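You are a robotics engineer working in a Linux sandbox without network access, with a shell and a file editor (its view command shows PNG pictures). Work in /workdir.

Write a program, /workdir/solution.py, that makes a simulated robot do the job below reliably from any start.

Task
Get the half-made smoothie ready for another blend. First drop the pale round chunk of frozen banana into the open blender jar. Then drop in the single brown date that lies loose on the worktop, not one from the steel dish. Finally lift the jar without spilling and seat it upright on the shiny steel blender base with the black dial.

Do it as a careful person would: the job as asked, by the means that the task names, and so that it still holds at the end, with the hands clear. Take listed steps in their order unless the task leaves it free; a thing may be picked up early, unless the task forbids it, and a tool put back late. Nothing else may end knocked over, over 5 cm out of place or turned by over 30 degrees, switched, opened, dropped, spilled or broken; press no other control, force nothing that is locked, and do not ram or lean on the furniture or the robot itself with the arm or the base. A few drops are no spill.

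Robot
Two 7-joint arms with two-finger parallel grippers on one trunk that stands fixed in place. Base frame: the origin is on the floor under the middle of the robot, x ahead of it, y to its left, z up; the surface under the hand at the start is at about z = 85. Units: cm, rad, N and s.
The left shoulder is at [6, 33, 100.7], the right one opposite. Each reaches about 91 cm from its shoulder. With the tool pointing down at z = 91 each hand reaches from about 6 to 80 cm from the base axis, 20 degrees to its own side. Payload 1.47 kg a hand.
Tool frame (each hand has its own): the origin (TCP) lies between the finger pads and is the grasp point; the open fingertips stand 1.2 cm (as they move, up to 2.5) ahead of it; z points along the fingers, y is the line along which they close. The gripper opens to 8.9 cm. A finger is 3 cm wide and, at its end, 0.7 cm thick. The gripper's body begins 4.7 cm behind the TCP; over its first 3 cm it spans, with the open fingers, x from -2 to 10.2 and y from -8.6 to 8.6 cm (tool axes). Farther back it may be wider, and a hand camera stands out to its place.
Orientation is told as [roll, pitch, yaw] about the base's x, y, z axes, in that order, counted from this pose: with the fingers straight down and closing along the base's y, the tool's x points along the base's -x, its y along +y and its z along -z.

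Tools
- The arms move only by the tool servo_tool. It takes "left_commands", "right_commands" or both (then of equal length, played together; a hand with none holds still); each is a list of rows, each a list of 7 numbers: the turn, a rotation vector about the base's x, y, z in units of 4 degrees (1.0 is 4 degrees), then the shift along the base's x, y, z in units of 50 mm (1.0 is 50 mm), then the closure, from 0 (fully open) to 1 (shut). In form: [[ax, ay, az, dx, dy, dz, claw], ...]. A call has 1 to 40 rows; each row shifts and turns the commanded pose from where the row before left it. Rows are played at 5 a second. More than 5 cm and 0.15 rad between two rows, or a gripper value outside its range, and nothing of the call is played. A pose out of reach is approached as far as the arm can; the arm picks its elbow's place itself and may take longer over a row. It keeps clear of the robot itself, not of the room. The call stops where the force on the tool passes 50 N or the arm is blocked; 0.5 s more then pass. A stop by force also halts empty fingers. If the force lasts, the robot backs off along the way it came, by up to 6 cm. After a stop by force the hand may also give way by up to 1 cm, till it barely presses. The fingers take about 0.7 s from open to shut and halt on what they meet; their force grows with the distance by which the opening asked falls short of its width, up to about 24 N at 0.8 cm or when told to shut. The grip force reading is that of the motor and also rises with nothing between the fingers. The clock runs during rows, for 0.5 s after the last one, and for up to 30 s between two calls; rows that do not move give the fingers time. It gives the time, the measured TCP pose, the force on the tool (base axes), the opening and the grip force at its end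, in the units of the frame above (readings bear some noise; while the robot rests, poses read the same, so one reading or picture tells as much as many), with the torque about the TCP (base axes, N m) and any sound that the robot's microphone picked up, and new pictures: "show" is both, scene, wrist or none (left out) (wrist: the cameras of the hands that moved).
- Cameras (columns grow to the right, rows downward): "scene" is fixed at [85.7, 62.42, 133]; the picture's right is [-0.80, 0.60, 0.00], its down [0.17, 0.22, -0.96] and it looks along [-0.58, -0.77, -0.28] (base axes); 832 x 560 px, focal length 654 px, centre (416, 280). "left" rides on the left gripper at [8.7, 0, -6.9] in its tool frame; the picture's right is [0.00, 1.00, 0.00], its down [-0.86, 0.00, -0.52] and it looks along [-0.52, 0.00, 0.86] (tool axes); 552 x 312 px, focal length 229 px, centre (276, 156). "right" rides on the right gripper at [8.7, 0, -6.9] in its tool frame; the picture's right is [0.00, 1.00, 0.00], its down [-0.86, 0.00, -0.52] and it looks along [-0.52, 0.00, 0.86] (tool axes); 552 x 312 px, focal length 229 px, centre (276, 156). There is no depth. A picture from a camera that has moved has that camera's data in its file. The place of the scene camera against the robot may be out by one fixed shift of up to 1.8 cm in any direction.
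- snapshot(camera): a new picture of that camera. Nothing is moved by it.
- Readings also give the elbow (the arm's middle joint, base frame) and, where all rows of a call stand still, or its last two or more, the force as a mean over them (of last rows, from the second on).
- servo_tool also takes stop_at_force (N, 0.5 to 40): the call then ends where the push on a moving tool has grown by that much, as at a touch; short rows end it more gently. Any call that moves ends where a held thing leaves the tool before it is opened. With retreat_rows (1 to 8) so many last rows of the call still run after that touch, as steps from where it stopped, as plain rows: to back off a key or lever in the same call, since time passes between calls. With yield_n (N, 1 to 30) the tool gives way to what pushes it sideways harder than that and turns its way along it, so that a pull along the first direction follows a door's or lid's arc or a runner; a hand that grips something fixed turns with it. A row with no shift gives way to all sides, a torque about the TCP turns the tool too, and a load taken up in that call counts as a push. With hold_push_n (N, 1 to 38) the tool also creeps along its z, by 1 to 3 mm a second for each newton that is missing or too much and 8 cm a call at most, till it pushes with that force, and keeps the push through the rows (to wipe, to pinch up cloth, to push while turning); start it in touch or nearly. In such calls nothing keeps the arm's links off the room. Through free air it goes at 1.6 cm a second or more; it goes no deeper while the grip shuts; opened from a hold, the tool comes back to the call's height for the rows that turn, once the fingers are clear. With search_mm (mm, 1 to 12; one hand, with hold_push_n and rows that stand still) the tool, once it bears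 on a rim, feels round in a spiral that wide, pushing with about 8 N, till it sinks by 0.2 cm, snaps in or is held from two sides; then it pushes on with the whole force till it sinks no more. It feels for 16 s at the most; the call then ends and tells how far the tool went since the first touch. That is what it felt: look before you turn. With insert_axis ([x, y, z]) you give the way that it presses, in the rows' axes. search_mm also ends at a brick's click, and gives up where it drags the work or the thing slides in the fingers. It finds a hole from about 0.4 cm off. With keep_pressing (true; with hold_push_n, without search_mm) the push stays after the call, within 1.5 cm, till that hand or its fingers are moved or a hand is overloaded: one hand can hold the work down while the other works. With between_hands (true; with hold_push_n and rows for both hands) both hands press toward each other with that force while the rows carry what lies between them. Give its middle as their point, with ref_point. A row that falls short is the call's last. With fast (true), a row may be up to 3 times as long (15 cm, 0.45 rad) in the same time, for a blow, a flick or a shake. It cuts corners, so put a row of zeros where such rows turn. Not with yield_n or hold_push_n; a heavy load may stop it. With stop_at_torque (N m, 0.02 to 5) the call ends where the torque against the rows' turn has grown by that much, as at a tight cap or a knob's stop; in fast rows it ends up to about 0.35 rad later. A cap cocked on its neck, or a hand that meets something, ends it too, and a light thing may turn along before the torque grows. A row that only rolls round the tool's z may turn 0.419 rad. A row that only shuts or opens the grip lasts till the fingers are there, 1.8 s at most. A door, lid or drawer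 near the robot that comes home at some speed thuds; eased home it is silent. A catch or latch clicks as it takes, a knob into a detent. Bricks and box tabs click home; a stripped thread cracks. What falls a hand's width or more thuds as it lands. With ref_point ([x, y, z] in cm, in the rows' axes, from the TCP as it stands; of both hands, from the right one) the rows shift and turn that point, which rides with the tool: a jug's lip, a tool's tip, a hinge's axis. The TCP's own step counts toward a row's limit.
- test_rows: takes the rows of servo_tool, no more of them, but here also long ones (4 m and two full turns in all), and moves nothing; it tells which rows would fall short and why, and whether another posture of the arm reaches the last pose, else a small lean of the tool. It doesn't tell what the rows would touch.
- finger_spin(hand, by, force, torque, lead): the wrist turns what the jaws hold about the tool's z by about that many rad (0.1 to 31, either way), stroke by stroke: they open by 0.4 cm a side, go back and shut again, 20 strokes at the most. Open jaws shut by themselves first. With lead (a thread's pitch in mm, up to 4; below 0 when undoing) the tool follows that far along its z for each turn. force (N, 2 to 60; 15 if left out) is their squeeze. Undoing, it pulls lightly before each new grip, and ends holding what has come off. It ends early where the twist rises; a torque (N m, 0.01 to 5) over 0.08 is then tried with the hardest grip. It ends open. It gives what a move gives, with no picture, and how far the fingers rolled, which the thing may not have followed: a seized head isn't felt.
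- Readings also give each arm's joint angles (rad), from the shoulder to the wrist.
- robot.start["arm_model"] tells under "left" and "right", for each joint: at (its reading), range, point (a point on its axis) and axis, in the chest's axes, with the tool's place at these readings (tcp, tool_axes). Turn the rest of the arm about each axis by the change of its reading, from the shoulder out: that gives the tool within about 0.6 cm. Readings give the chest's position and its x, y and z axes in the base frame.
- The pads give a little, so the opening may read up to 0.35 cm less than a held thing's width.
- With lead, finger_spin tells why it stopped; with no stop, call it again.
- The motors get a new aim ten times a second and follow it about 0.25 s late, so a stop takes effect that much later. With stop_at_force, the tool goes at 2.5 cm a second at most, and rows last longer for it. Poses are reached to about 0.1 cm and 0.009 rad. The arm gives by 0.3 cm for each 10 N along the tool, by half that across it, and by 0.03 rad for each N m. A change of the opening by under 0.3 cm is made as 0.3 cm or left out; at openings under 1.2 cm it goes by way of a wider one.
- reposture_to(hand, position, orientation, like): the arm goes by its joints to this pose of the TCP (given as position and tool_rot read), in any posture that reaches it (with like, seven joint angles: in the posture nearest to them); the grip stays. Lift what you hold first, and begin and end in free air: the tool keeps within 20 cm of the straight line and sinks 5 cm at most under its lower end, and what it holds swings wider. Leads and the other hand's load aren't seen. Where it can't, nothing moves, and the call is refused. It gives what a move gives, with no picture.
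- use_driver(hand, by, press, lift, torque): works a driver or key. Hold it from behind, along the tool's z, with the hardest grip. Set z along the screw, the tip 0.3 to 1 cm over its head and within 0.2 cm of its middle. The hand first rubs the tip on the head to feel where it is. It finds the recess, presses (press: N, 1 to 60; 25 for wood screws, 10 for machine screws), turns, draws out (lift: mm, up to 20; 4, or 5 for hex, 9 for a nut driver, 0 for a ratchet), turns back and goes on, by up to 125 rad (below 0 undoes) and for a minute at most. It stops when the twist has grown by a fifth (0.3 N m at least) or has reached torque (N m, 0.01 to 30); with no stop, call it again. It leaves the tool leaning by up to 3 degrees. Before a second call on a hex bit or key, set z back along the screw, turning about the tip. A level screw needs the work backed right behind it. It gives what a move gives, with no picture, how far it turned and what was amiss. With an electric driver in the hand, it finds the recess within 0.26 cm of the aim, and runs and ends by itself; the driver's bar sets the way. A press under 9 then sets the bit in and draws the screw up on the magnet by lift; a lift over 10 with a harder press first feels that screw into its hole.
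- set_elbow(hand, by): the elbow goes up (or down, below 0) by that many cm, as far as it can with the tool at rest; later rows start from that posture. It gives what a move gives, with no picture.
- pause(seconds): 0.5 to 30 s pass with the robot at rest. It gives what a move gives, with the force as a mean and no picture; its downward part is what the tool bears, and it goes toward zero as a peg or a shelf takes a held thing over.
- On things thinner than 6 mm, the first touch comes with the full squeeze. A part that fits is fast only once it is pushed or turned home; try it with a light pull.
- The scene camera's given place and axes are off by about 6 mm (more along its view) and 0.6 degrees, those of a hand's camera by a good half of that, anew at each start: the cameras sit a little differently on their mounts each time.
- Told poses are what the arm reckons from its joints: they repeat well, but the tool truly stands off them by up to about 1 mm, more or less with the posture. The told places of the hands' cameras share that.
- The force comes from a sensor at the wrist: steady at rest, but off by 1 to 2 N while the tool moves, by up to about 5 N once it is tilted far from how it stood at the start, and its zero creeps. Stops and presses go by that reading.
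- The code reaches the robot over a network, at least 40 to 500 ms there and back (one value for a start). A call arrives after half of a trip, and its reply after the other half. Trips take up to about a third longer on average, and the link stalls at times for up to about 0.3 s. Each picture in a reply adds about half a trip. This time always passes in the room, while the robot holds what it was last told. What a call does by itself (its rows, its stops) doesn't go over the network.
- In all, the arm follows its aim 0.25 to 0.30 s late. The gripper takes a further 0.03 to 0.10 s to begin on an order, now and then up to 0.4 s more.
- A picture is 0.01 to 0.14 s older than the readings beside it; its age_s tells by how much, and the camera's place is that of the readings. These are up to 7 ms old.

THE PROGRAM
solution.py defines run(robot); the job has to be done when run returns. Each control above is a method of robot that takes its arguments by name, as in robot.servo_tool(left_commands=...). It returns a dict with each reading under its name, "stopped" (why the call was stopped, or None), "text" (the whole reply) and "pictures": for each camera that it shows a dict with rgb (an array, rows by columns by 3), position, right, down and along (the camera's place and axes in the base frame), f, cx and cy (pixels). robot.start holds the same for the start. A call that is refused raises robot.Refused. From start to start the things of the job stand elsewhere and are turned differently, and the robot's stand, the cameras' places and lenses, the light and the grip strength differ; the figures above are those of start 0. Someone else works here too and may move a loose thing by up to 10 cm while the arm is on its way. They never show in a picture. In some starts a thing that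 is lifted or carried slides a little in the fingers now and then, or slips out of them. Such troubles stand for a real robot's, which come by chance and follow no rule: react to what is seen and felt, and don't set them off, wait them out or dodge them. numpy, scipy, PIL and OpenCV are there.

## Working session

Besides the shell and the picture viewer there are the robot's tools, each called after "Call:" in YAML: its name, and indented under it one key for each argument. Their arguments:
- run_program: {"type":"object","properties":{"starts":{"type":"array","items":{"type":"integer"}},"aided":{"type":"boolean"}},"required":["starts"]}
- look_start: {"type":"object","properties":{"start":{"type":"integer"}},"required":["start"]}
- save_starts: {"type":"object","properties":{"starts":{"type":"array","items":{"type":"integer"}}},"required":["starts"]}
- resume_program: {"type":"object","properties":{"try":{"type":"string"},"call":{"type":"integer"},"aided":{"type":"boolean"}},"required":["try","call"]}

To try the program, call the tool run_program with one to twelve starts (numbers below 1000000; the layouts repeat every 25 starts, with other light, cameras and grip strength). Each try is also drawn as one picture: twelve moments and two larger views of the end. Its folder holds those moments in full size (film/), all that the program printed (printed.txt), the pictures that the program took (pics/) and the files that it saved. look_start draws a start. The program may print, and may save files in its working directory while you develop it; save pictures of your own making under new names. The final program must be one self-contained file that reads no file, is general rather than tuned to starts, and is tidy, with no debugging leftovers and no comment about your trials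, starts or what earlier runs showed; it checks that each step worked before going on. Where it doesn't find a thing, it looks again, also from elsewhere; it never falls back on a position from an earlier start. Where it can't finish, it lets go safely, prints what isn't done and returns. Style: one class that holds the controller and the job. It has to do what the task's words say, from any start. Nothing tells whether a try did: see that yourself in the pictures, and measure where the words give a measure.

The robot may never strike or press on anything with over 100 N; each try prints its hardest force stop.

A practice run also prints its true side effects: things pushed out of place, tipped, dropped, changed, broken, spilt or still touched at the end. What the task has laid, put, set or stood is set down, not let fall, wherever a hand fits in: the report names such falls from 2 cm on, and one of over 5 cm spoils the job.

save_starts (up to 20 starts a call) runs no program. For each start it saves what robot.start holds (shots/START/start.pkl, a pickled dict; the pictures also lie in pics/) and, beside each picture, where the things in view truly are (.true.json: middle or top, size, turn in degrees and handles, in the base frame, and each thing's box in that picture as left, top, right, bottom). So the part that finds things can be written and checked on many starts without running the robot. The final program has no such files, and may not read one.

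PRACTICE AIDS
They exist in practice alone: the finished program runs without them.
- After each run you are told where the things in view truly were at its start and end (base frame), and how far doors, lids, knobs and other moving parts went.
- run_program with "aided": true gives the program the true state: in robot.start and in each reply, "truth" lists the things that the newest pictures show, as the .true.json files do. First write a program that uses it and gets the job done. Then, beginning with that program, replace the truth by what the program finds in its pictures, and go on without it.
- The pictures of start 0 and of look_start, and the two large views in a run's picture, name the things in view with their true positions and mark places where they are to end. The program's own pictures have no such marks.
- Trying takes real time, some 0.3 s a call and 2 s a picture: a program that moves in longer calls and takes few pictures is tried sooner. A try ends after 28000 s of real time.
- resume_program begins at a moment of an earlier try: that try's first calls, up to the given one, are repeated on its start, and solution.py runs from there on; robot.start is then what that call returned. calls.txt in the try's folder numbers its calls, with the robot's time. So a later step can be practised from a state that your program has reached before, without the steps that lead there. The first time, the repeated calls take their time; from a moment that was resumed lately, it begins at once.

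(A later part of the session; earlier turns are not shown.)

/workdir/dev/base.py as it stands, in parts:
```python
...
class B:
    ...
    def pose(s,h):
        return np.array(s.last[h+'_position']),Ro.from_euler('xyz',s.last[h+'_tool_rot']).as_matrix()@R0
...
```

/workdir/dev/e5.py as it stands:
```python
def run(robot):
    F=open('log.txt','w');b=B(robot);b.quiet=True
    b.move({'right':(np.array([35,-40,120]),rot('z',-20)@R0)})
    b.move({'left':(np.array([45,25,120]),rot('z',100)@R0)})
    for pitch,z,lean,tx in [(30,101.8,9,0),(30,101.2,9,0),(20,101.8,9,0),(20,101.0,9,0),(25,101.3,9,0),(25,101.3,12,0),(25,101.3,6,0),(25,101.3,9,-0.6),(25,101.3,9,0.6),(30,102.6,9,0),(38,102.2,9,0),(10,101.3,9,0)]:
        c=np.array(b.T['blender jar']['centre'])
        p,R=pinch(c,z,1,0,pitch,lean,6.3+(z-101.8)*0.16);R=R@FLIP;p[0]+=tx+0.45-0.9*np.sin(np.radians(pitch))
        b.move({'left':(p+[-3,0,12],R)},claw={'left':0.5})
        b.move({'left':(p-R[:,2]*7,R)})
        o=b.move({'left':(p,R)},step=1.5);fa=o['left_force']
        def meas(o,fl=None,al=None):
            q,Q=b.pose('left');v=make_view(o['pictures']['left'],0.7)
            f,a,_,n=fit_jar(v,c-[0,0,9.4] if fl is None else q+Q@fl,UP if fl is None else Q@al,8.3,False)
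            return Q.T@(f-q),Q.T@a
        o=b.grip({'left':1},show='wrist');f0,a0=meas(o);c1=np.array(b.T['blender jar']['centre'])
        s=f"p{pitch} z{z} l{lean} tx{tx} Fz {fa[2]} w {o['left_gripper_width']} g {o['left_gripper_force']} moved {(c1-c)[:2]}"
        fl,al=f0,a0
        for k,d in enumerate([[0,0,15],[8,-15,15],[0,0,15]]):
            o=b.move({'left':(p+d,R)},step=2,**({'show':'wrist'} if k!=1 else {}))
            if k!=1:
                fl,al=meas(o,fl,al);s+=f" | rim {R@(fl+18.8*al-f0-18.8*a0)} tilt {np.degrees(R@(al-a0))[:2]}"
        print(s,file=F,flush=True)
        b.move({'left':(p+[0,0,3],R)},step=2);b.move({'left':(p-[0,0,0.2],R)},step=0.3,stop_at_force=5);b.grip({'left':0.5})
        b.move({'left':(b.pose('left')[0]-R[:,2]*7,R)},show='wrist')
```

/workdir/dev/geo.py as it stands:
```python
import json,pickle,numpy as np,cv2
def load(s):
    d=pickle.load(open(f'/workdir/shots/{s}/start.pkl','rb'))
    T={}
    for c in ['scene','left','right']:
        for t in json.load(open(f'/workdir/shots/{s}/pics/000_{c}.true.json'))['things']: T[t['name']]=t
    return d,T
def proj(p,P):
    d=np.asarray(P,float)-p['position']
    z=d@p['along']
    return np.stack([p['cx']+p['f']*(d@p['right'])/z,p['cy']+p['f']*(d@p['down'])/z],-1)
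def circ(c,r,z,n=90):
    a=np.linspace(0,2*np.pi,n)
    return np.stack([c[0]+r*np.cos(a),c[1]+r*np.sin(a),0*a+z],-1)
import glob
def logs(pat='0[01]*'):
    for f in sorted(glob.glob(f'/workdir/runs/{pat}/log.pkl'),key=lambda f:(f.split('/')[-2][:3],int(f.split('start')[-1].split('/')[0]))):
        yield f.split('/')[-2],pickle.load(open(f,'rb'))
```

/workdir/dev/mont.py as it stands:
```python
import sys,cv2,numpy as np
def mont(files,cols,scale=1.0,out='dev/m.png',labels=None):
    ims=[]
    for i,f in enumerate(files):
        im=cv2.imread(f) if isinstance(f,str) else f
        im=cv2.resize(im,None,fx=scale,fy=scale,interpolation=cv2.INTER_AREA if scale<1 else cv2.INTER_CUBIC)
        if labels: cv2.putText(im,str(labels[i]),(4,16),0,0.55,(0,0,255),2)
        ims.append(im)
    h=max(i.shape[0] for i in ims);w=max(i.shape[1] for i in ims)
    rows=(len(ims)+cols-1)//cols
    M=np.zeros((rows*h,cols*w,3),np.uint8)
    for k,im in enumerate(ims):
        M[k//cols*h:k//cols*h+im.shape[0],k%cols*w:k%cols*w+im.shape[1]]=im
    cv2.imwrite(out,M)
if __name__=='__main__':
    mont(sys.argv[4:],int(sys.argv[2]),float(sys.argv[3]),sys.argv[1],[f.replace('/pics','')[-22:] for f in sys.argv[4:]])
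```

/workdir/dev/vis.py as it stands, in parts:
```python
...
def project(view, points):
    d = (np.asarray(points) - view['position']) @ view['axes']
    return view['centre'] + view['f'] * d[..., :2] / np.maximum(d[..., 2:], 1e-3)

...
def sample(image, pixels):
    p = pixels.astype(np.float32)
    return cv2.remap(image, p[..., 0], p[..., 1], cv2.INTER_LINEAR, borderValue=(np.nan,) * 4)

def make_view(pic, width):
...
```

View /workdir/dev/m1.png

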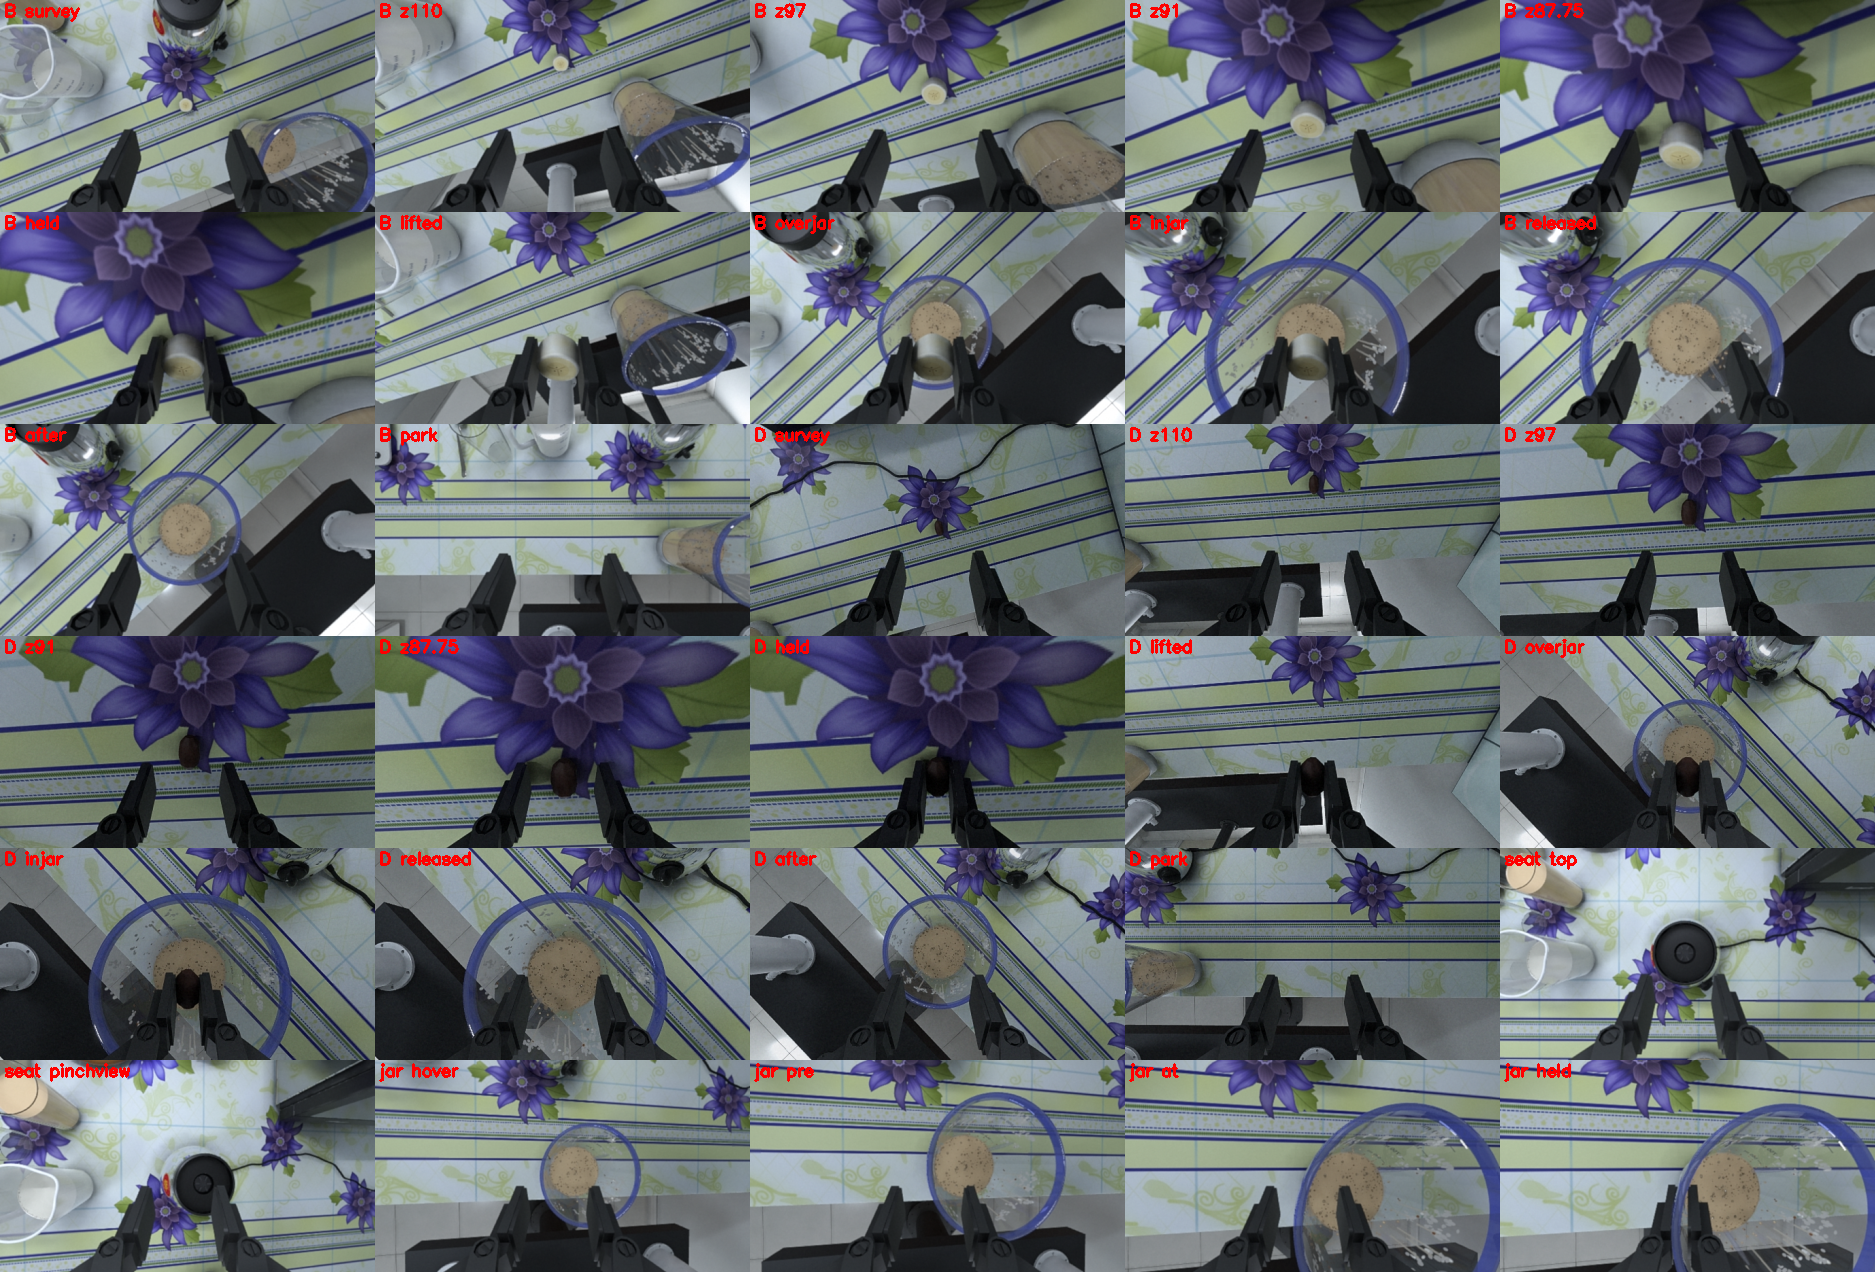

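```bash
cd /workdir; cat > dev/a.py <<'E'
import sys;sys.path.insert(0,'dev')
from geo import *
np.set_printoptions(precision=1,suppress=True,linewidth=170)
d,T=load(0)
for k,t in T.items(): print(k,t.get('centre',t.get('top')),t.get('size'))
c=lambda T,k:np.array(T[k].get('centre',T[k].get('top')))
for s in range(25):
    T={}
    for r in (s,s+25,s+50,s+75):
        try:T={**load(r)[1],**T}
        except Exception as e:pass
    b,da,j,se=[c(T,k)[:2] for k in ['frozen banana chunk','pitted date','blender jar','blender seat']]
    n=np.linalg.norm
    oth=[(round(n(c(T,k)[:2]-b),1),k) for k in T if k not in ['frozen banana chunk','pitted date','blender jar','blender seat'] and 'blender' not in k]
    print(s,'b',b,'d',da,'j',j,'s',se,'b-j %.1f b-s %.1f d-j %.1f d-s %.1f j-s %.1f'%(n(b-j),n(b-se),n(da-j),n(da-se),n(j-se)),min(oth))
print([ (round(load(s)[0]['pictures']['left']['f']),round(load(s)[0]['pictures']['right']['f'])) for s in range(12)])
E
python3 dev/a.py
```

```text
frozen banana chunk [34.3, 20.9, 86.2] [3.2, 3.1, 2.4]
blender jar [47.2, 12.4, 94.4] [14.0, 14.0, 18.8]
pitted date [51.4, -16.6, 85.8] [2.0, 3.6, 1.6]
blender seat [68.8, 11.9, 97.4] [9.8, 9.8]Traceback (most recent call last):
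  File "/workdir/dev/a.py", line 15, in <module>
    print(s,'b',b,'d',da,'j',j,'s',se,'b-j %.1f b-s %.1f d-j %.1f d-s %.1f j-s %.1f'%(n(b-j),n(b-se),n(da-j),n(da-se),n(j-se)),min(oth))
                                                                                                                               ~~~^^^^^
ValueError: min() iterable argument is empty
```

```bash
cd /workdir; sed -i 's/,min(oth))/)/' dev/a.py; python3 dev/a.py | tail -26
```

```text
0 b [34.3 20.9] d [ 51.4 -16.6] j [47.2 12.4] s [68.8 11.9] b-j 15.4 b-s 35.7 d-j 29.3 d-s 33.4 j-s 21.6
1 b [51.  24.2] d [ 53.8 -34.8] j [45.9 -4.4] s [68.8 11.9] b-j 29.1 b-s 21.6 d-j 31.4 d-s 49.0 j-s 28.1
2 b [59.2 31.8] d [ 56.5 -34.4] j [44.3 -3.7] s [73.8  6.9] b-j 38.5 b-s 28.9 d-j 33.0 d-s 44.8 j-s 31.3
3 b [58.2 52.6] d [50.4 -8.9] j [51.6 11. ] s [73.8  6.9] b-j 42.1 b-s 48.3 d-j 19.9 d-s 28.2 j-s 22.6
4 b [44.7 36.5] d [ 36.5 -14.1] j [40.7 12.4] s [68.8  6.9] b-j 24.4 b-s 38.2 d-j 26.8 d-s 38.5 j-s 28.6
5 b [36. 18.] d [ 35.9 -18.6] j [ 54.3 -17.2] s [68.8  1.9] b-j 39.7 b-s 36.5 d-j 18.5 d-s 38.8 j-s 24.0
6 b [52.6 14.2] d [ 53.6 -46.4] j [39.3  2.4] s [68.8  6.9] b-j 17.8 b-s 17.8 d-j 50.9 d-s 55.4 j-s 29.8
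7 b [38.8 23.7] d [ 53.  -11.7] j [40.   5.3] s [68.8 11.9] b-j 18.4 b-s 32.2 d-j 21.4 d-s 28.4 j-s 29.5
8 b [36.7 24.6] d [ 55.2 -24.4] j [46.2 10.5] s [68.8 11.9] b-j 17.0 b-s 34.5 d-j 36.0 d-s 38.8 j-s 22.6
9 b [47.9 28. ] d [ 39.3 -29.3] j [44.7 -5.2] s [73.8 16.9] b-j 33.4 b-s 28.2 d-j 24.7 d-s 57.7 j-s 36.5
10 b [39.4 30.7] d [ 40.  -21.2] j [50.5  5.9] s [73.8  6.9] b-j 27.2 b-s 41.8 d-j 29.1 d-s 44.0 j-s 23.3
11 b [57.2 46.3] d [ 55.5 -35.5] j [43.   4.4] s [73.8 11.9] b-j 44.2 b-s 38.2 d-j 41.8 d-s 50.8 j-s 31.7
12 b [44.9 38.9] d [55.3 -7.2] j [38.7  3.5] s [68.8 11.9] b-j 35.9 b-s 36.1 d-j 19.7 d-s 23.4 j-s 31.3
13 b [30.5 27.5] d [ 40.  -45.5] j [47.4 -2.5] s [63.8  6.9] b-j 34.4 b-s 39.2 d-j 43.6 d-s 57.6 j-s 18.9
14 b [33.5 41.8] d [ 46.8 -15.7] j [39.9 -0.4] s [68.8  6.9] b-j 42.7 b-s 49.6 d-j 16.8 d-s 31.5 j-s 29.8
15 b [45.3 34.3] d [ 54.9 -10.3] j [42.3 19.2] s [68.7 11.9] b-j 15.4 b-s 32.4 d-j 32.1 d-s 26.1 j-s 27.4
16 b [47.5 21.6] d [ 41.6 -41. ] j [43.3  2.5] s [68.8  6.9] b-j 19.6 b-s 25.9 d-j 43.5 d-s 55.1 j-s 25.9
17 b [53.1 44.3] d [ 55.3 -41.7] j [49.2  7. ] s [68.8  6.9] b-j 37.5 b-s 40.6 d-j 49.1 d-s 50.4 j-s 19.6
18 b [39.6 40.8] d [ 54.6 -10.2] j [ 43.1 -12. ] s [73.8  6.9] b-j 52.9 b-s 48.2 d-j 11.6 d-s 25.7 j-s 36.1
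19 b [41.5 31.9] d [ 43.8 -27.7] j [43.7 12.1] s [68.8  6.9] b-j 19.9 b-s 37.0 d-j 39.8 d-s 42.7 j-s 25.6
20 b [51.  12.8] d [ 35.9 -41.8] j [46.   0.4] s [68.8  6.9] b-j 13.4 b-s 18.8 d-j 43.4 d-s 58.8 j-s 23.7
21 b [57.7 40.3] d [ 52.5 -50.6] j [ 53.3 -12.7] s [73.8  6.9] b-j 53.2 b-s 37.1 d-j 37.9 d-s 61.3 j-s 28.4
22 b [41.9 38.1] d [ 45.4 -13.4] j [49.8  8.2] s [68.8  6.9] b-j 30.9 b-s 41.2 d-j 22.0 d-s 31.0 j-s 19.0
23 b [52.4 33.7] d [ 50.5 -21.6] j [40.5 15.3] s [68.8  6.9] b-j 21.9 b-s 31.4 d-j 38.2 d-s 33.9 j-s 29.5
24 b [52.7 47.9] d [ 58.6 -32.8] j [43.9 -5.4] s [73.8  6.9] b-j 54.0 b-s 46.1 d-j 31.1 d-s 42.5 j-s 32.3
[(229, 229), (229, 229), (229, 229), (229, 229), (229, 229), (229, 229), (229, 229), (229, 229), (229, 229), (229, 229), (229, 229), (229, 229)]
```

```bash
cd /workdir; cat > dev/a.py <<'E'
import sys;sys.path.insert(0,'dev')
from geo import *;from mont import mont
ims=[];lab=[]
for pat in ['009_start2','009_start3','010_start11']:
  for n,L in logs(pat):
    for e in L:
        if any(e['tag'].endswith(t) for t in ['chunk survey','chunk z110','chunk z97','chunk z87.75']):
            ims.append(e['pic']['rgb'][...,::-1].copy());lab.append(n[-3:]+e['tag'].replace('frozen banana chunk','B')+str(np.round(e['pic']['position'])))
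mont(ims,4,0.85,'dev/m1.png',lab)
E
python3 dev/a.py; head -8 runs/009_start2/log.txt | cut -c1-150
```

```text
0.0 start [36.94, 12.93, 125.13] Fz 0.0 w 8.89 0.1   
6.2 frozen banana chunk survey [55.18, 31.98, 112.03] Fz 0.1 w 6.5 0.1   
8.0 frozen banana chunk z110 [59.13, 31.84, 109.87] Fz -0.7 w 6.5 0.1   
9.7 frozen banana chunk z97 [59.11, 31.86, 96.92] Fz -0.4 w 6.5 0.0   
10.9 frozen banana chunk z91 [59.22, 31.91, 90.99] Fz 0.9 w 6.5 0.0   
12.0 frozen banana chunk z87.75 [59.17, 31.8, 87.85] Fz 3.4 w 6.5 0.0   
13.9 frozen banana chunk held [59.17, 31.83, 87.85] Fz 3.4 w 3.08 27.8   
16.4 frozen banana chunk lifted [59.15, 31.92, 111.85] Fz -0.8 w 3.08 28.1  banana [59.1, 31.9, 110.2] tilt 0 yaw 102.0  
```

View /workdir/dev/m1.png

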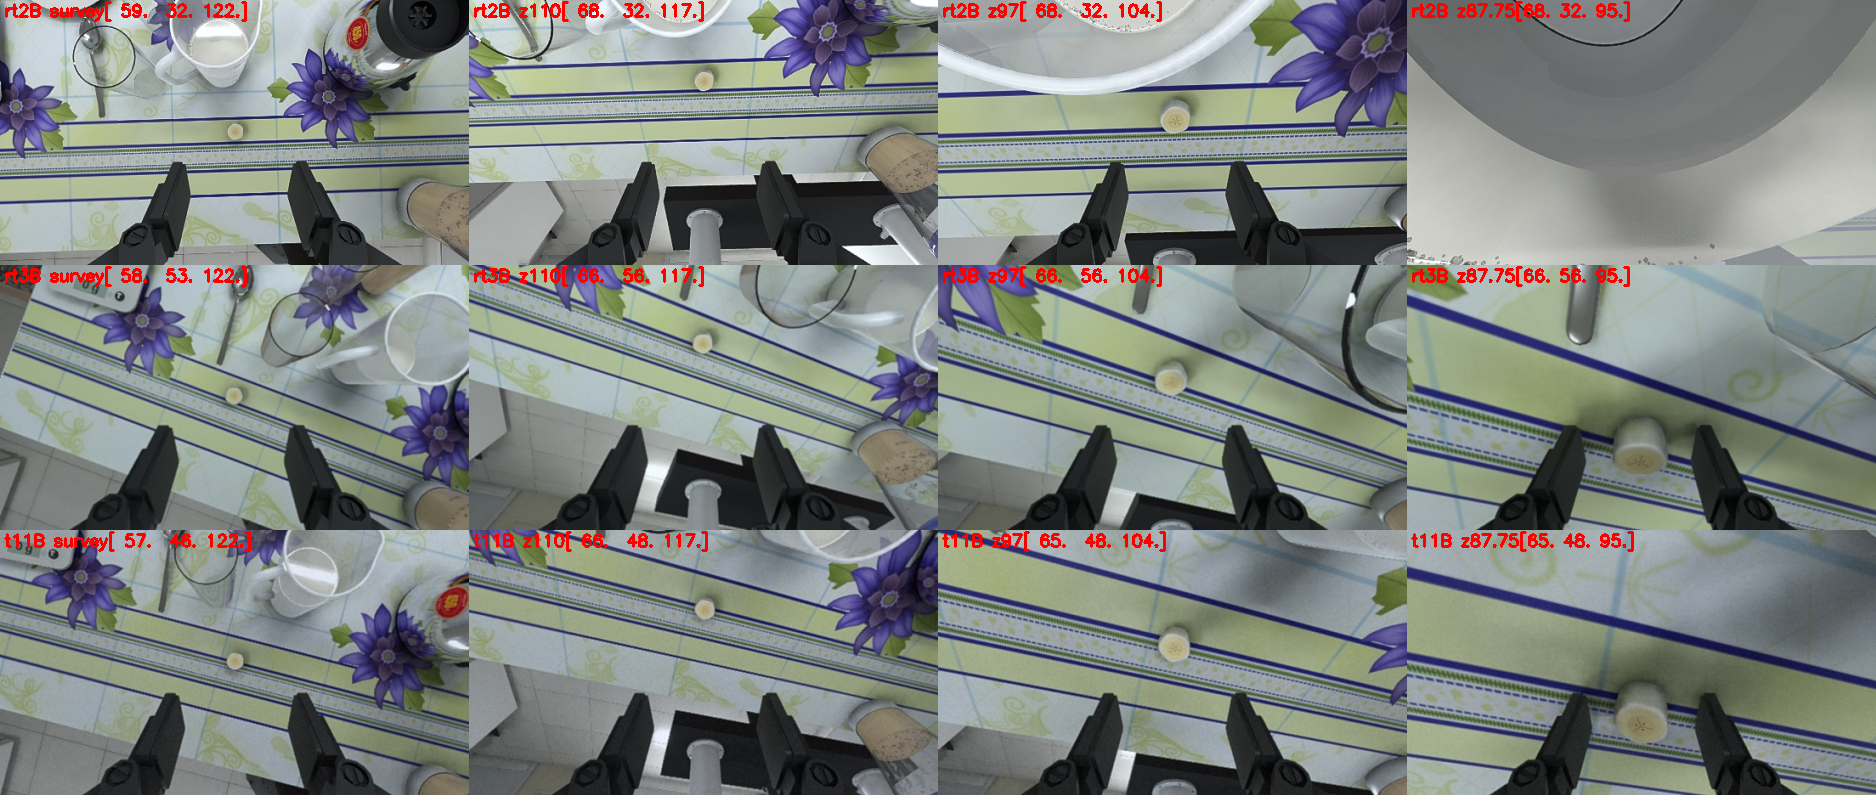

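```bash
cd /workdir
cat > dev/det.py <<'E'
from vis import *
CELL=0.25
def plan(view,z,lo,hi,cell=CELL):
    x,y=np.meshgrid(np.arange(lo[0],hi[0],cell),np.arange(lo[1],hi[1],cell),indexing='ij')
    g=np.stack([x,y,np.full_like(x,z)],-1)
    px=project(view,g)
    return g[...,:2],sample(view['rgb'],px)
def kernel_mean(img,k,share=0.6):
    seen=np.isfinite(img).astype(np.float32);k=(k/k.sum()).astype(np.float32)
    w=cv2.filter2D(seen,-1,k,borderType=cv2.BORDER_CONSTANT)
    m=cv2.filter2D(np.nan_to_num(img).astype(np.float32),-1,k,borderType=cv2.BORDER_CONSTANT)
    return np.where(w>share,m/np.maximum(w,1e-6),np.nan)
def polar(r,cell=CELL):
    n=int(np.ceil(r/cell));x,y=np.mgrid[-n:n+1,-n:n+1]*cell
    return np.hypot(x,y),np.arctan2(y,x)
def disc(img,r):
    d,_=polar(r);return kernel_mean(img,d<=r)
def sectors(img,r0,r1,n=8):
    d,a=polar(r1);k=np.floor((a+np.pi)/(2*np.pi)*n).astype(int)%n
    return np.array([kernel_mean(img,(d>=r0)&(d<=r1)&(k==i),0.3) for i in range(n)])
def logs3(rgb):
    return np.log(rgb+0.04)
def banana_map(view,lo,hi):
    g,rgb=plan(view,87.2,lo,hi);L=logs3(rgb)
    rg=L[...,0]-L[...,1];rb=L[...,0]-L[...,2];lum=L[...,:2].mean(-1)
    warm=np.minimum(rg,0.4*rb)
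    c=disc(warm,1.2);s=sectors(np.clip(warm,-0.03,None),2.4,3.4)
    sc=c-np.fmax.reduce(s,0)
    bright=disc(lum,1.2)-disc(lum,5)
    return g,sc,bright,c
def date_map(view,lo,hi):
    g,rgb=plan(view,86.0,lo,hi);L=logs3(rgb)
    rg=L[...,0]-L[...,1];rb=L[...,0]-L[...,2];lum=L[...,:2].mean(-1)
    warm=np.minimum(rg,rb)
    c=disc(warm,0.9);s=sectors(np.clip(warm,0,None),2.6,3.4)
    sc=c-np.fmax.reduce(s,0)
    return g,sc,disc(lum,0.9),c
E
cat > dev/data.py <<'E'
import sys;sys.path.insert(0,'/workdir/dev')
from geo import *
K={'b':'frozen banana chunk','d':'pitted date','j':'blender jar','s':'blender seat'}
def cen(T,k):
    t=T.get(K[k]);return None if t is None else np.array(t.get('centre',t.get('top')))
def items(starts=range(100),pat='0[01][09]*'):
    for s in starts:
        d,T=load(s)
        for c in ['left','right']: yield f'{s}{c[0]}','start',d['pictures'][c],d[c+'_gripper_width'],T
    if pat:
      for n,L in logs(pat):
        for e in L:
            if e['tag']!='start': yield n[4:],e['tag'].replace('frozen banana chunk','B').replace('pitted date','D'),e['pic'],e['read'][e['cam']+'_gripper_width'],e['T']
E
cat > dev/ev3.py <<'E'
from data import *
from det import *
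import collections
R=collections.defaultdict(list)
for n,tag,pic,w,T in items():
    for k,fn,tags in (('b',banana_map,['start','B survey','B z110','B z97','B z91']),('d',date_map,['start','D survey','D z110','D z97','D z91'])):
        if tag not in tags or (tag=='start' and n[-1]!='lr'[k=='d']):continue
        p,j,s=cen(T,k),cen(T,'j'),cen(T,'s')
        if p is None or j is None or s is None: continue
        v=make_view(pic,w)
        g,sc,a,c=fn(v,(20,-70),(s[0]+2,75))
        ok=(np.linalg.norm(g-j[:2],axis=-1)>6)&(np.linalg.norm(g-s[:2],axis=-1)>9)&(g[...,0]<s[0]-2)&np.isfinite(sc)
        near=np.linalg.norm(g-p[:2],axis=-1)
        if k=='b': sc=np.where(a>-0.15,sc,-1)
        else: sc=np.where(a<-0.8,sc,-1)
        t=np.where(ok&(near<1.8),sc,-9);f=np.where(ok&(near>3),sc,-9)
        i=np.unravel_index(t.argmax(),t.shape);m=np.unravel_index(f.argmax(),f.shape)
        R[k,tag].append((t[i],f[m],near[i],a[i],a[m],n,g[m].round(0),c[i]))
for key,r in R.items():
    A=np.array([x[:5] for x in r]);print(key,len(r),'true',np.percentile(A[:,0],[0,5,50,100]).round(3),'false',np.percentile(A[:,1],[50,95,100]).round(3),'err',np.percentile(A[:,2],[50,100]).round(2),'lum',np.percentile(A[:,3],[0,5,50,100]).round(2))
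    for x in sorted(r,key=lambda x:x[0]-x[1])[:4]:
        if x[0]<2*x[1] or x[0]<0.03:print('    ',x[5],np.round(x[:5],3),x[6])
E
cd dev; time python3 ev3.py
```

```text
('b', 'start') 100 true [-9.     0.075  0.085  0.098] false [0.052 0.087 0.109] err [  0.4  128.41] lum [nan nan nan nan]
     78l [-9.00000e+00  6.90000e-02  1.28413e+02          nan  2.12000e-01] [61.  7.]
     53l [-1.     0.072  1.736    nan  0.293] [60.  8.]
     14l [ 0.043  0.078  1.251  0.105 -0.145] [30. 46.]
     26l [0.08  0.109 0.539 0.306 0.047] [ 52. -12.]
('d', 'start') 100 true [-0.106  0.183  0.271  0.33 ] false [0.021 0.063 0.161] err [0.46 1.1 ] lum [-1.63 -1.55 -1.36 -0.81]
     43r [-0.106  0.045  0.57  -0.832 -0.815] [34. -8.]
     93r [-0.051  0.024  0.461 -0.805 -0.871] [ 20. -12.]
     68r [-0.007  0.018  1.012 -0.813 -0.851] [28. -9.]
     18r [ 0.012  0.015  0.632 -0.859 -0.824] [ 27. -10.]
('b', 'B survey') 16 true [0.068 0.078 0.089 0.093] false [0.018 0.058 0.087] err [0.19 0.81] lum [0.1  0.11 0.22 0.47]
     start4 [0.09  0.087 0.391 0.209 0.106] [40.  2.]
     start6 [0.092 0.049 0.335 0.469 0.04 ] [36. -4.]
('b', 'B z110') 16 true [0.069 0.074 0.09  0.096] false [0.016 0.063 0.07 ] err [0.23 0.58] lum [0.1  0.1  0.22 0.44]
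     start15 [0.086 0.07  0.206 0.233 0.091] [37. 12.]
     start8 [0.096 0.061 0.316 0.099 0.095] [41.  6.]
     start7 [0.084 0.047 0.453 0.166 0.098] [37. -3.]
('b', 'B z97') 16 true [0.059 0.07  0.091 0.099] false [0.013 0.02  0.02 ] err [0.3  0.58] lum [0.08 0.09 0.24 0.44]
('b', 'B z91') 16 true [0.029 0.046 0.091 0.101] false [0.009 0.015 0.015] err [0.34 1.  ] lum [0.07 0.08 0.23 0.59]
     start2 [0.029 0.004 0.361 0.072 0.01 ] [61. 39.]
('d', 'D survey') 18 true [0.242 0.242 0.294 0.332] false [0.042 0.111 0.153] err [0.33 0.54] lum [-1.38 -1.37 -1.26 -1.17]
('d', 'D z110') 18 true [0.263 0.266 0.286 0.343] false [0.049 0.088 0.155] err [0.33 1.1 ] lum [-1.44 -1.4  -1.25 -1.18]
('d', 'D z97') 18 true [0.272 0.272 0.312 0.388] false [0.051 0.097 0.135] err [0.4 1. ] lum [-1.41 -1.39 -1.25 -1.18]
('d', 'D z91') 18 true [0.23  0.247 0.303 0.379] false [0.044 0.117 0.183] err [0.45 1.28] lum [-1.68 -1.61 -1.38 -1.19]
     start5 [ 0.352  0.183  0.495 -1.345 -1.771] [ 32. -29.]
real	0m38.799s
user	0m38.162s
sys	0m0.705s
```

```bash
cd /workdir; cat > dev/sol.py <<'E'
"""Drops the banana chunk and the loose date into the blender jar, then seats the jar on its base.

Lengths are in cm. A pose is [x, y, z, roll, pitch, yaw] in the base frame, its angles in degrees,
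with the yaw counted on past a half turn so that the wrist is never wound into its stop.
"""
import itertools

import cv2
import numpy as np
from scipy import ndimage
from scipy.optimize import least_squares
from scipy.spatial.transform import Rotation

SIDE = {'left': 1, 'right': -1}
UP = np.array([0.0, 0.0, 1.0])
FULL_OPENING = 8.9
CAMERA_PITCH = 31.0  # at this pitch a hand camera looks straight down
TABLE = 85.0
TRAVEL = 112.0  # a hand at this height passes over the jar
WORKTOP = ((22.0, -72.0), (86.0, 76.0))
CELL = 0.25  # grid step of the plan views

SEAT_FLOOR = 97.4
COLLAR_HEIGHT = 1.4
JAR_HEIGHT = 18.8
RIM_RADIUS = 7.11
# Outlines, as circles (radius, height over the jar's foot or over the seat's floor).
BAND_OUTSIDE = ((RIM_RADIUS, JAR_HEIGHT), (RIM_RADIUS, 18.08))
BAND_INSIDE = ((6.67, JAR_HEIGHT), (6.70, 18.08))
SMOOTHIE_TOP = ((5.02, 8.3),)
COLLAR = ((5.32, COLLAR_HEIGHT), (5.44, -0.8))
SMOOTHIE_BODY = ((5.3, 0.0), (6.2, 10.5))
BASE_BODY = ((9.0, -12.4), (8.5, -5.0), (6.0, COLLAR_HEIGHT))

# The left hand pinches the jar's wall, its fingers leaning as the wall does.
PINCH_OFFSET = np.array([-0.45, 6.3, 16.8])
PINCH_ANGLES = np.array([10.4, 29.6, 185.2])
PINCH_OPENING = 4.4


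class SmoothieJob:
    """The controller of both arms, what it sees with the hand cameras, and the job itself."""

    def __init__(self, robot):
        self.robot = robot
        self.reading = robot.start
        self.opening = dict.fromkeys(SIDE, FULL_OPENING)
        self.aim = {hand: self.start_pose(hand) for hand in SIDE}
        self.jar = None
        self.seat = None

    # Geometry

    @staticmethod
    def axes(pose):
        """The tool's x, y and z as columns."""
        return Rotation.from_euler('xyz', pose[3:], degrees=True).as_matrix() * [-1, 1, -1]

    @staticmethod
    def bearing(hand, point):
        """The direction from the hand's shoulder to a point."""
        return np.degrees(np.arctan2(point[1] - 33 * SIDE[hand], point[0] - 6))

    @staticmethod
    def tip_length(opening):
        """How far the fingertips stand ahead of the TCP."""
        return np.interp(opening, [0, 3.2, 4.5, 6, FULL_OPENING], [2.5, 2.46, 2.35, 2.09, 1.2])

    @staticmethod
    def ring(radius, count):
        turn = np.linspace(0, 2 * np.pi, count, endpoint=False)
        return radius * np.stack([np.cos(turn), np.sin(turn)], -1)

    def start_pose(self, hand):
        position = self.reading[hand + '_position']
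        roll, pitch, yaw = np.degrees(self.reading[hand + '_tool_rot'])
        mid_range = yaw - SIDE[hand] * np.degrees(self.reading[hand + '_joint angles'][6])
        yaw += 360 * round((self.bearing(hand, position) + 180 * SIDE[hand] - mid_range) / 360)
        return np.r_[position, roll, pitch, yaw]

    # Pictures

    @staticmethod
    def project(view, points):
        local = (np.asarray(points) - view['position']) @ view['axes']
        return view['centre'] + view['f'] * local[..., :2] / np.maximum(local[..., 2:], 1e-3)

    @staticmethod
    def sample(image, pixels):
        pixels = pixels.astype(np.float32)
        return cv2.remap(image, pixels[..., 0], pixels[..., 1], cv2.INTER_LINEAR, borderValue=(np.nan,) * 4)

    def blank(self, image, view, points):
        """Marks what a convex body covers in a picture as unseen."""
        pixels = np.clip(self.project(view, points), -4000, 4000).astype(np.int32)
        cv2.fillConvexPoly(image, cv2.convexHull(pixels), (np.nan,) * 3)

    def make_view(self, picture, opening):
        """A hand camera's picture, balanced to the white of the cloth, without the fingers."""
        rgb = picture['rgb'].astype(np.float32)
        unclipped = rgb[::3, ::3].reshape(-1, 3)
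        unclipped = unclipped[unclipped.max(1) < 252]
        level = unclipped[:, 1] * unclipped[:, 2]
        rgb /= np.median(unclipped[level >= np.percentile(level, 75)], axis=0)
        view = dict(rgb=rgb, f=picture['f'], centre=np.array([picture['cx'], picture['cy']]) - 0.5,
                    position=np.array(picture['position']),
                    axes=np.array([picture['right'], picture['down'], picture['along']]).T)
        mount = dict(view, position=np.array([8.7, 0, -6.9]),
                     axes=np.array([[0, 1, 0], [-0.856, 0, -0.517], [-0.517, 0, 0.856]]).T)
        tip = self.tip_length(opening)
        finger = ((1.9, 1.5, (-0.4, 3.0)), (2.0, 2.2, (2.5, 4.0)), (2.0, 4.0, (4.0, 6.5)))
        for side, (half_width, thickness, span) in itertools.product((1, -1), finger):
            corners = itertools.product((-half_width, half_width), (-0.3, thickness), span)
            self.blank(rgb, mount, [(x, side * (opening / 2 + y), tip - back) for x, y, back in corners])
        return view

    @staticmethod
    def blueness(rgb):
        return rgb[..., 2] - (rgb[..., 0] + rgb[..., 1]) / 2

    @staticmethod
    def warmth(rgb, blue_weight=0.4):
        """Above zero for cream and brown; below it for the cloth's greens and purples."""
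        return np.minimum(rgb[..., 0] - rgb[..., 1], blue_weight * (rgb[..., 0] - rgb[..., 2]))

    # Finding things in plan views

    def plan_view(self, view, rgb, height):
        """The places of a level grid over the worktop, and the picture's colours at them."""
        (x0, y0), (x1, y1) = WORKTOP
        x, y = np.mgrid[x0:x1:CELL, y0:y1:CELL]
        places = np.stack([x, y, np.full_like(x, height)], -1)
        return places[..., :2], self.sample(rgb, self.project(view, places))

    @staticmethod
    def smooth(plan, radius):
        """The mean over a disc about each cell, where most of that disc is seen."""
        size = 2 * round(radius / CELL) + 1
        disc = cv2.getStructuringElement(cv2.MORPH_ELLIPSE, (size, size)).astype(np.float32)
        seen, total = (cv2.filter2D(image.astype(np.float32), -1, disc / disc.sum(), borderType=cv2.BORDER_CONSTANT)
                       for image in (np.isfinite(plan), np.nan_to_num(plan)))
        return np.where(seen > 0.6, total / np.maximum(seen, 0.6), np.nan)

    def around(self, plan, radius, count):
        """For each cell, the values at points on a circle about it."""
        margin = int(radius / CELL) + 1
        padded = np.pad(plan, margin, constant_values=np.nan)
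        corners = np.round(self.ring(radius / CELL, count)).astype(int) + margin
        return np.stack([padded[i:i + plan.shape[0], j:j + plan.shape[1]] for i, j in corners])

    @staticmethod
    def vote(values, least_seen):
        """The mean of the seen values, lowered where too few are seen."""
        return np.nansum(values, 0) / np.maximum(np.isfinite(values).sum(0), least_seen * len(values))

    def rim_scores(self, view):
        """Near 1 where a thin blue ring of the rim's size is centred."""
        places, rgb = self.plan_view(view, view['rgb'], TABLE + JAR_HEIGHT - 0.35)
        blue = self.blueness(np.log(rgb + 0.1))
        on_band = np.fmax.reduce([self.around(blue, radius, 36) for radius in (6.6, 6.9, 7.2)])
        beside = np.maximum(self.around(blue, 5.9, 36), self.around(blue, 7.9, 36))
        return places, self.vote(np.clip((on_band - beside) / 0.2, -0.5, 1), 0.65)

    def collar_scores(self, view):
        """Near 1 where a black disc of the collar's size stands amid colourless steel."""
        places, rgb = self.plan_view(view, view['rgb'], SEAT_FLOOR + COLLAR_HEIGHT - 0.5)
        rgb = np.log(rgb + 0.04)
        light = rgb.max(-1)
        inside = np.concatenate([self.around(light, radius, 24) for radius in (3.2, 4.4)])
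        black = self.vote(np.clip((-0.6 - inside) / 0.4, -1, 1), 0.7)
        outside = np.fmax.reduce([self.around(light, radius, 24) for radius in (6.2, 7.0)])
        edge = self.vote(np.clip((outside - inside[24:]) / 0.7, 0, 1), 0.7)
        orange = self.vote(np.clip(self.around(self.warmth(rgb), 6.6, 24) / 0.15, 0, 1), 0.7)
        return places, np.maximum(black, 0) * edge - orange

    def food_scores(self, view, name):
        """Near 1 where a small, lone, warm-coloured thing lies: pale for the banana, dark for the date."""
        rgb = view['rgb'].copy()
        for foot, circles in ((self.jar, SMOOTHIE_BODY), (self.seat, BASE_BODY)):
            self.blank(rgb, view, [foot + np.r_[point, height] for radius, height in circles
                                   for point in self.ring(radius, 16)])
        pale = name == 'banana'
        places, rgb = self.plan_view(view, rgb, TABLE + (2.3 if pale else 0.9))
        rgb = np.log(rgb + 0.04)
        warm = self.warmth(rgb, 0.4 if pale else 1.0)
        light = rgb[..., :2].mean(-1)
        radius = 1.25 if pale else 0.75
        surround = np.fmax.reduce(self.around(self.smooth(warm, 0.75), 3.2, 12))
        lone = self.smooth(warm, radius) - np.fmax(surround, -0.02 if pale else 0.0)
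        contrast = self.smooth(light, radius) - (self.smooth(light, 5.0) if pale else 0.0)
        if pale:
            scores = lone / 0.08 * np.clip((contrast + 0.15) / 0.2, 0, 1)
        else:
            scores = lone / 0.3 * np.clip((-0.6 - contrast) / 0.4, 0, 1)
        return places, np.where(places[..., 0] < self.seat[0], np.nan_to_num(scores), 0)
E
cat > dev/ev4.py <<'E'
from data import *
import sol,collections,types,sys,time
np.set_printoptions(precision=2,suppress=True,linewidth=170)
J=sol.SmoothieJob.__new__(sol.SmoothieJob)
which=sys.argv[1]
R=collections.defaultdict(list)
TAGS={'b':['start','B survey','B z110','B z97','B z91','park'],'d':['start','D survey','D z110','D z97','D z91','park'],'j':['start','B overjar','B injar','D overjar','D injar','jar hover','jar pre','B park','B survey','park'],'s':['start','seat top','park']}
for n,tag,pic,w,T in items():
    for k in which:
        if tag not in TAGS[k] or (k in 'bd' and tag=='start' and n[-1]!='lr'[k=='d']):continue
        p,j,s=cen(T,k),cen(T,'j'),cen(T,'s')
        if p is None or j is None or s is None: continue
        v=J.make_view(pic,w);J.jar=np.r_[j[:2],85];J.seat=s
        g,sc=J.rim_scores(v) if k=='j' else J.collar_scores(v) if k=='s' else J.food_scores(v,{'b':'banana','d':'date'}[k])
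        near=np.linalg.norm(g-p[:2],axis=-1)
        t=np.where(near<2,sc,-9);f=np.where(near>4,sc,-9)
        i=np.unravel_index(t.argmax(),t.shape);m=np.unravel_index(f.argmax(),f.shape)
        R[k,tag].append((t[i],f[m],near[i],n,g[m].round(0)))
for key,r in R.items():
    A=np.array([x[:3] for x in r]);print(key,len(r),'true',np.percentile(A[:,0],[0,5,25,50,100]),'false',np.percentile(A[:,1],[50,95,100]),'err',np.percentile(A[:,2],[50,95,100]))
    print('    worst false',[(x[3],round(float(x[1]),2),x[4].tolist()) for x in sorted(r,key=lambda x:-x[1])[:3]],'low',[(x[3],round(float(x[0]),2)) for x in sorted(r,key=lambda x:x[0])[:4]])
E
cd dev; (time python3 ev4.py bd) > o1.txt 2>&1 & cd /workdir/dev; time python3 ev4.py js; wait; cat o1.txt
```

```text
('j', 'start') 200 true [0.   0.63 0.85 0.93 1.  ] false [0.37 0.48 0.59] err [0.52 1.07 1.93]
    worst false [('62r', 0.59, [40.0, 16.0]), ('48r', 0.53, [40.0, -6.0]), ('91r', 0.53, [35.0, -47.0])] low [('15r', 0.0), ('40r', 0.0), ('65r', 0.0), ('90r', 0.0)]
('s', 'start') 200 true [0.   0.   0.28 0.75 0.96] false [0.61 0.7  0.79] err [1.42 1.93 1.99]
    worst false [('2r', 0.79, [72.0, 52.0]), ('21r', 0.77, [60.0, 42.0]), ('93r', 0.76, [65.0, 51.0])] low [('7r', 0.0), ('8r', 0.0), ('9r', 0.0), ('13r', 0.0)]
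('j', 'B survey') 16 true [0.   0.   0.   0.02 1.  ] false [0.42 0.48 0.49] err [1.95 1.99 2.  ]
    worst false [('start14', 0.49, [46.0, 36.0]), ('start10', 0.48, [50.0, 44.0]), ('start13', 0.47, [42.0, 12.0])] low [('start2', 0.0), ('start3', 0.0), ('start5', 0.0), ('start9', 0.0)]
('j', 'B overjar') 16 true [0.78 0.8  0.89 0.97 1.  ] false [0.44 0.53 0.56] err [0.29 0.67 0.67]
    worst false [('start4', 0.56, [51.0, 4.0]), ('start5', 0.52, [63.0, -28.0]), ('start13', 0.5, [54.0, -14.0])] low [('start8', 0.78), ('start16', 0.81), ('start10', 0.87), ('start13', 0.89)]
('j', 'B injar') 16 true [0.69 0.75 0.8  0.85 0.88] false [0.41 0.47 0.48] err [0.41 0.78 0.85]
    worst false [('start5', 0.48, [61.0, -28.0]), ('start10', 0.47, [58.0, 3.0]), ('start4', 0.43, [51.0, 20.0])] low [('start8', 0.69), ('start10', 0.77), ('start3', 0.78), ('start14', 0.79)]
('j', 'B park') 16 true [0.   0.   0.01 0.68 1.  ] false [0.47 0.55 0.55] err [0.58 1.98 1.99]
    worst false [('start2', 0.55, [54.0, 30.0]), ('start11', 0.55, [54.0, 20.0]), ('start3', 0.52, [58.0, 26.0])] low [('start1', 0.0), ('start2', 0.0), ('start5', 0.0), ('start9', 0.0)]
('j', 'D overjar') 15 true [0.89 0.91 0.94 0.97 1.  ] false [0.46 0.51 0.53] err [0.27 0.48 0.49]
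    worst false [('start8', 0.53, [54.0, 21.0]), ('start3', 0.5, [59.0, 21.0]), ('start14', 0.48, [48.0, 10.0])] low [('start16', 0.89), ('start13', 0.91), ('start4', 0.93), ('start3', 0.93)]
('j', 'D injar') 15 true [0.74 0.76 0.85 0.85 0.93] false [0.39 0.45 0.48] err [0.34 0.64 0.66]
    worst false [('start3', 0.48, [60.0, 21.0]), ('start16', 0.44, [50.0, 14.0]), ('start5', 0.41, [64.0, -10.0])] low [('start3', 0.74), ('start8', 0.76), ('start10', 0.83), ('start6', 0.84)]
('s', 'seat top') 16 true [1. 1. 1. 1. 1.] false [0.59 0.62 0.62] err [0.56 1.12 1.31]
    worst false [('start16', 0.62, [82.0, -16.0]), ('start5', 0.62, [81.0, -20.0]), ('start7', 0.62, [82.0, -10.0])] low [('start1', 1.0), ('start2', 1.0), ('start3', 1.0), ('start4', 1.0)]
('j', 'jar hover') 16 true [0.9  0.9  0.96 1.   1.  ] false [0.46 0.52 0.53] err [0.33 0.68 0.7 ]
    worst false [('start16', 0.53, [52.0, 21.0]), ('start14', 0.52, [51.0, 19.0]), ('start2', 0.49, [55.0, 4.0])] low [('start15', 0.9), ('start8', 0.9), ('start10', 0.92), ('start3', 0.95)]
('j', 'jar pre') 16 true [0.86 0.86 0.91 0.98 1.  ] false [0.47 0.53 0.54] err [0.31 0.73 0.74]
    worst false [('start15', 0.54, [52.0, 29.0]), ('start16', 0.52, [52.0, 17.0]), ('start2', 0.51, [54.0, 5.0])] low [('start10', 0.86), ('start2', 0.86), ('start8', 0.87), ('start5', 0.89)]
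('b', 'start') 100 true [0.   0.66 0.9  0.96 1.25] false [0.27 0.48 0.73] err [0.43 1.02 1.99]
    worst false [('23l', 0.73, [44.0, 6.0]), ('56l', 0.61, [53.0, -44.0]), ('31l', 0.59, [42.0, -8.0])] low [('78l', 0.0), ('14l', 0.04), ('64l', 0.22), ('53l', 0.26)]
('d', 'start') 100 true [0.   0.65 0.87 0.93 1.13] false [0.05 0.14 0.19] err [0.45 0.96 1.93]
    worst false [('63r', 0.19, [26.0, -7.0]), ('38r', 0.18, [25.0, -8.0]), ('88r', 0.17, [25.0, -8.0])] low [('18r', 0.0), ('43r', 0.0), ('93r', 0.0), ('68r', 0.03)]
('b', 'B survey') 16 true [0.73 0.83 0.96 1.02 1.05] false [0.25 0.34 0.39] err [0.21 0.5  0.58]
    worst false [('start8', 0.39, [31.0, 34.0]), ('start4', 0.33, [46.0, -4.0]), ('start14', 0.33, [29.0, 50.0])] low [('start14', 0.73), ('start10', 0.87), ('start11', 0.95), ('start7', 0.96)]
('b', 'B z110') 16 true [0.75 0.75 0.97 1.03 1.11] false [0.2  0.29 0.3 ] err [0.25 0.52 0.58]
    worst false [('start11', 0.3, [70.0, 34.0]), ('start12', 0.28, [54.0, 8.0]), ('start4', 0.27, [54.0, 17.0])] low [('start13', 0.75), ('start14', 0.75), ('start10', 0.83), ('start15', 0.96)]
('b', 'B z97') 16 true [0.16 0.63 0.93 1.01 1.17] false [0.14 0.25 0.25] err [0.23 0.83 1.27]
    worst false [('start15', 0.25, [54.0, 22.0]), ('start6', 0.25, [56.0, 20.0]), ('start1', 0.23, [54.0, 8.0])] low [('start13', 0.16), ('start14', 0.79), ('start5', 0.82), ('start10', 0.93)]
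('b', 'B z91') 16 true [0.28 0.3  0.92 1.03 1.16] false [0.14 0.21 0.24] err [0.3  0.9  1.77]
    worst false [('start16', 0.24, [46.0, 12.0]), ('start14', 0.19, [24.0, 38.0]), ('start4', 0.19, [46.0, 30.0])] low [('start2', 0.28), ('start5', 0.31), ('start14', 0.45), ('start10', 0.78)]
('d', 'D survey') 18 true [0.81 0.83 0.94 1.01 1.15] false [0.09 0.34 0.38] err [0.33 0.61 0.93]
    worst false [('start7', 0.38, [28.0, -16.0]), ('start14', 0.34, [24.0, 1.0]), ('start3', 0.16, [26.0, -15.0])] low [('start15', 0.81), ('start9', 0.83), ('start15', 0.84), ('start15', 0.9)]
('d', 'D z110') 18 true [0.88 0.89 0.93 0.98 1.19] false [0.12 0.19 0.21] err [0.41 0.8  1.1 ]
    worst false [('start16', 0.21, [30.0, -26.0]), ('start12', 0.19, [33.0, -1.0]), ('start4', 0.17, [28.0, -6.0])] low [('start15', 0.88), ('start15', 0.89), ('start15', 0.92), ('start9', 0.93)]
('d', 'D z97') 18 true [0.91 0.91 0.96 1.07 1.33] false [0.09 0.34 0.52] err [0.43 0.88 1.  ]
    worst false [('start5', 0.52, [29.0, -31.0]), ('start16', 0.3, [31.0, -44.0]), ('start4', 0.29, [30.0, -6.0])] low [('start15', 0.91), ('start15', 0.91), ('start10', 0.92), ('start15', 0.95)]
('d', 'D z91') 18 true [0.74 0.81 0.93 1.03 1.3 ] false [0.08 0.42 0.63] err [0.42 0.94 1.  ]
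    worst false [('start5', 0.63, [32.0, -29.0]), ('start11', 0.38, [38.0, -34.0]), ('start15', 0.21, [26.0, -34.0])] low [('start10', 0.74), ('start8', 0.82), ('start1', 0.9), ('start16', 0.91)]

real	0m13.968s
user	0m12.599s
sys	0m0.611s
real	0m50.589s
user	0m54.348s
sys	0m8.814s
```

```bash
cd /workdir/dev; cat > show.py <<'E'
from data import *
from mont import mont
import sol
J=sol.SmoothieJob.__new__(sol.SmoothieJob)
def show(cases,cols=3,scale=1.1,out='m1.png',pat='0[01][09]*'):
    ims=[];lab=[]
    st=sorted({int(c[0][:-1]) for c in cases if c[1]=='start'})
    for n,tag,pic,w,T in items(st,pat):
        for c in cases:
            if c[:2]==(n,tag):
                im=pic['rgb'][...,::-1].copy()
                for P in c[2:]: cv2.circle(im,tuple(proj(pic,P).astype(int)),18,(0,0,255),1)
                ims.append(im);lab.append(n+' '+tag)
    mont(ims,cols,scale,out,lab)
if __name__=='__main__':
    show([('start13','B z97'),('start5','B z91'),('start14','B z91'),('23l','start',(44,6,87.3)),('56l','start',(53,-44,87.3)),('31l','start',(42,-8,87.3)),('14l','start'),('64l','start'),('start5','D z91',(32,-29,85.9)),('start7','D survey',(28,-16,85.9)),('2r','start',(72,52,98.3)),('21r','start',(60,42,98.3))])
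E
python3 show.py
```

```text
(no output)
```

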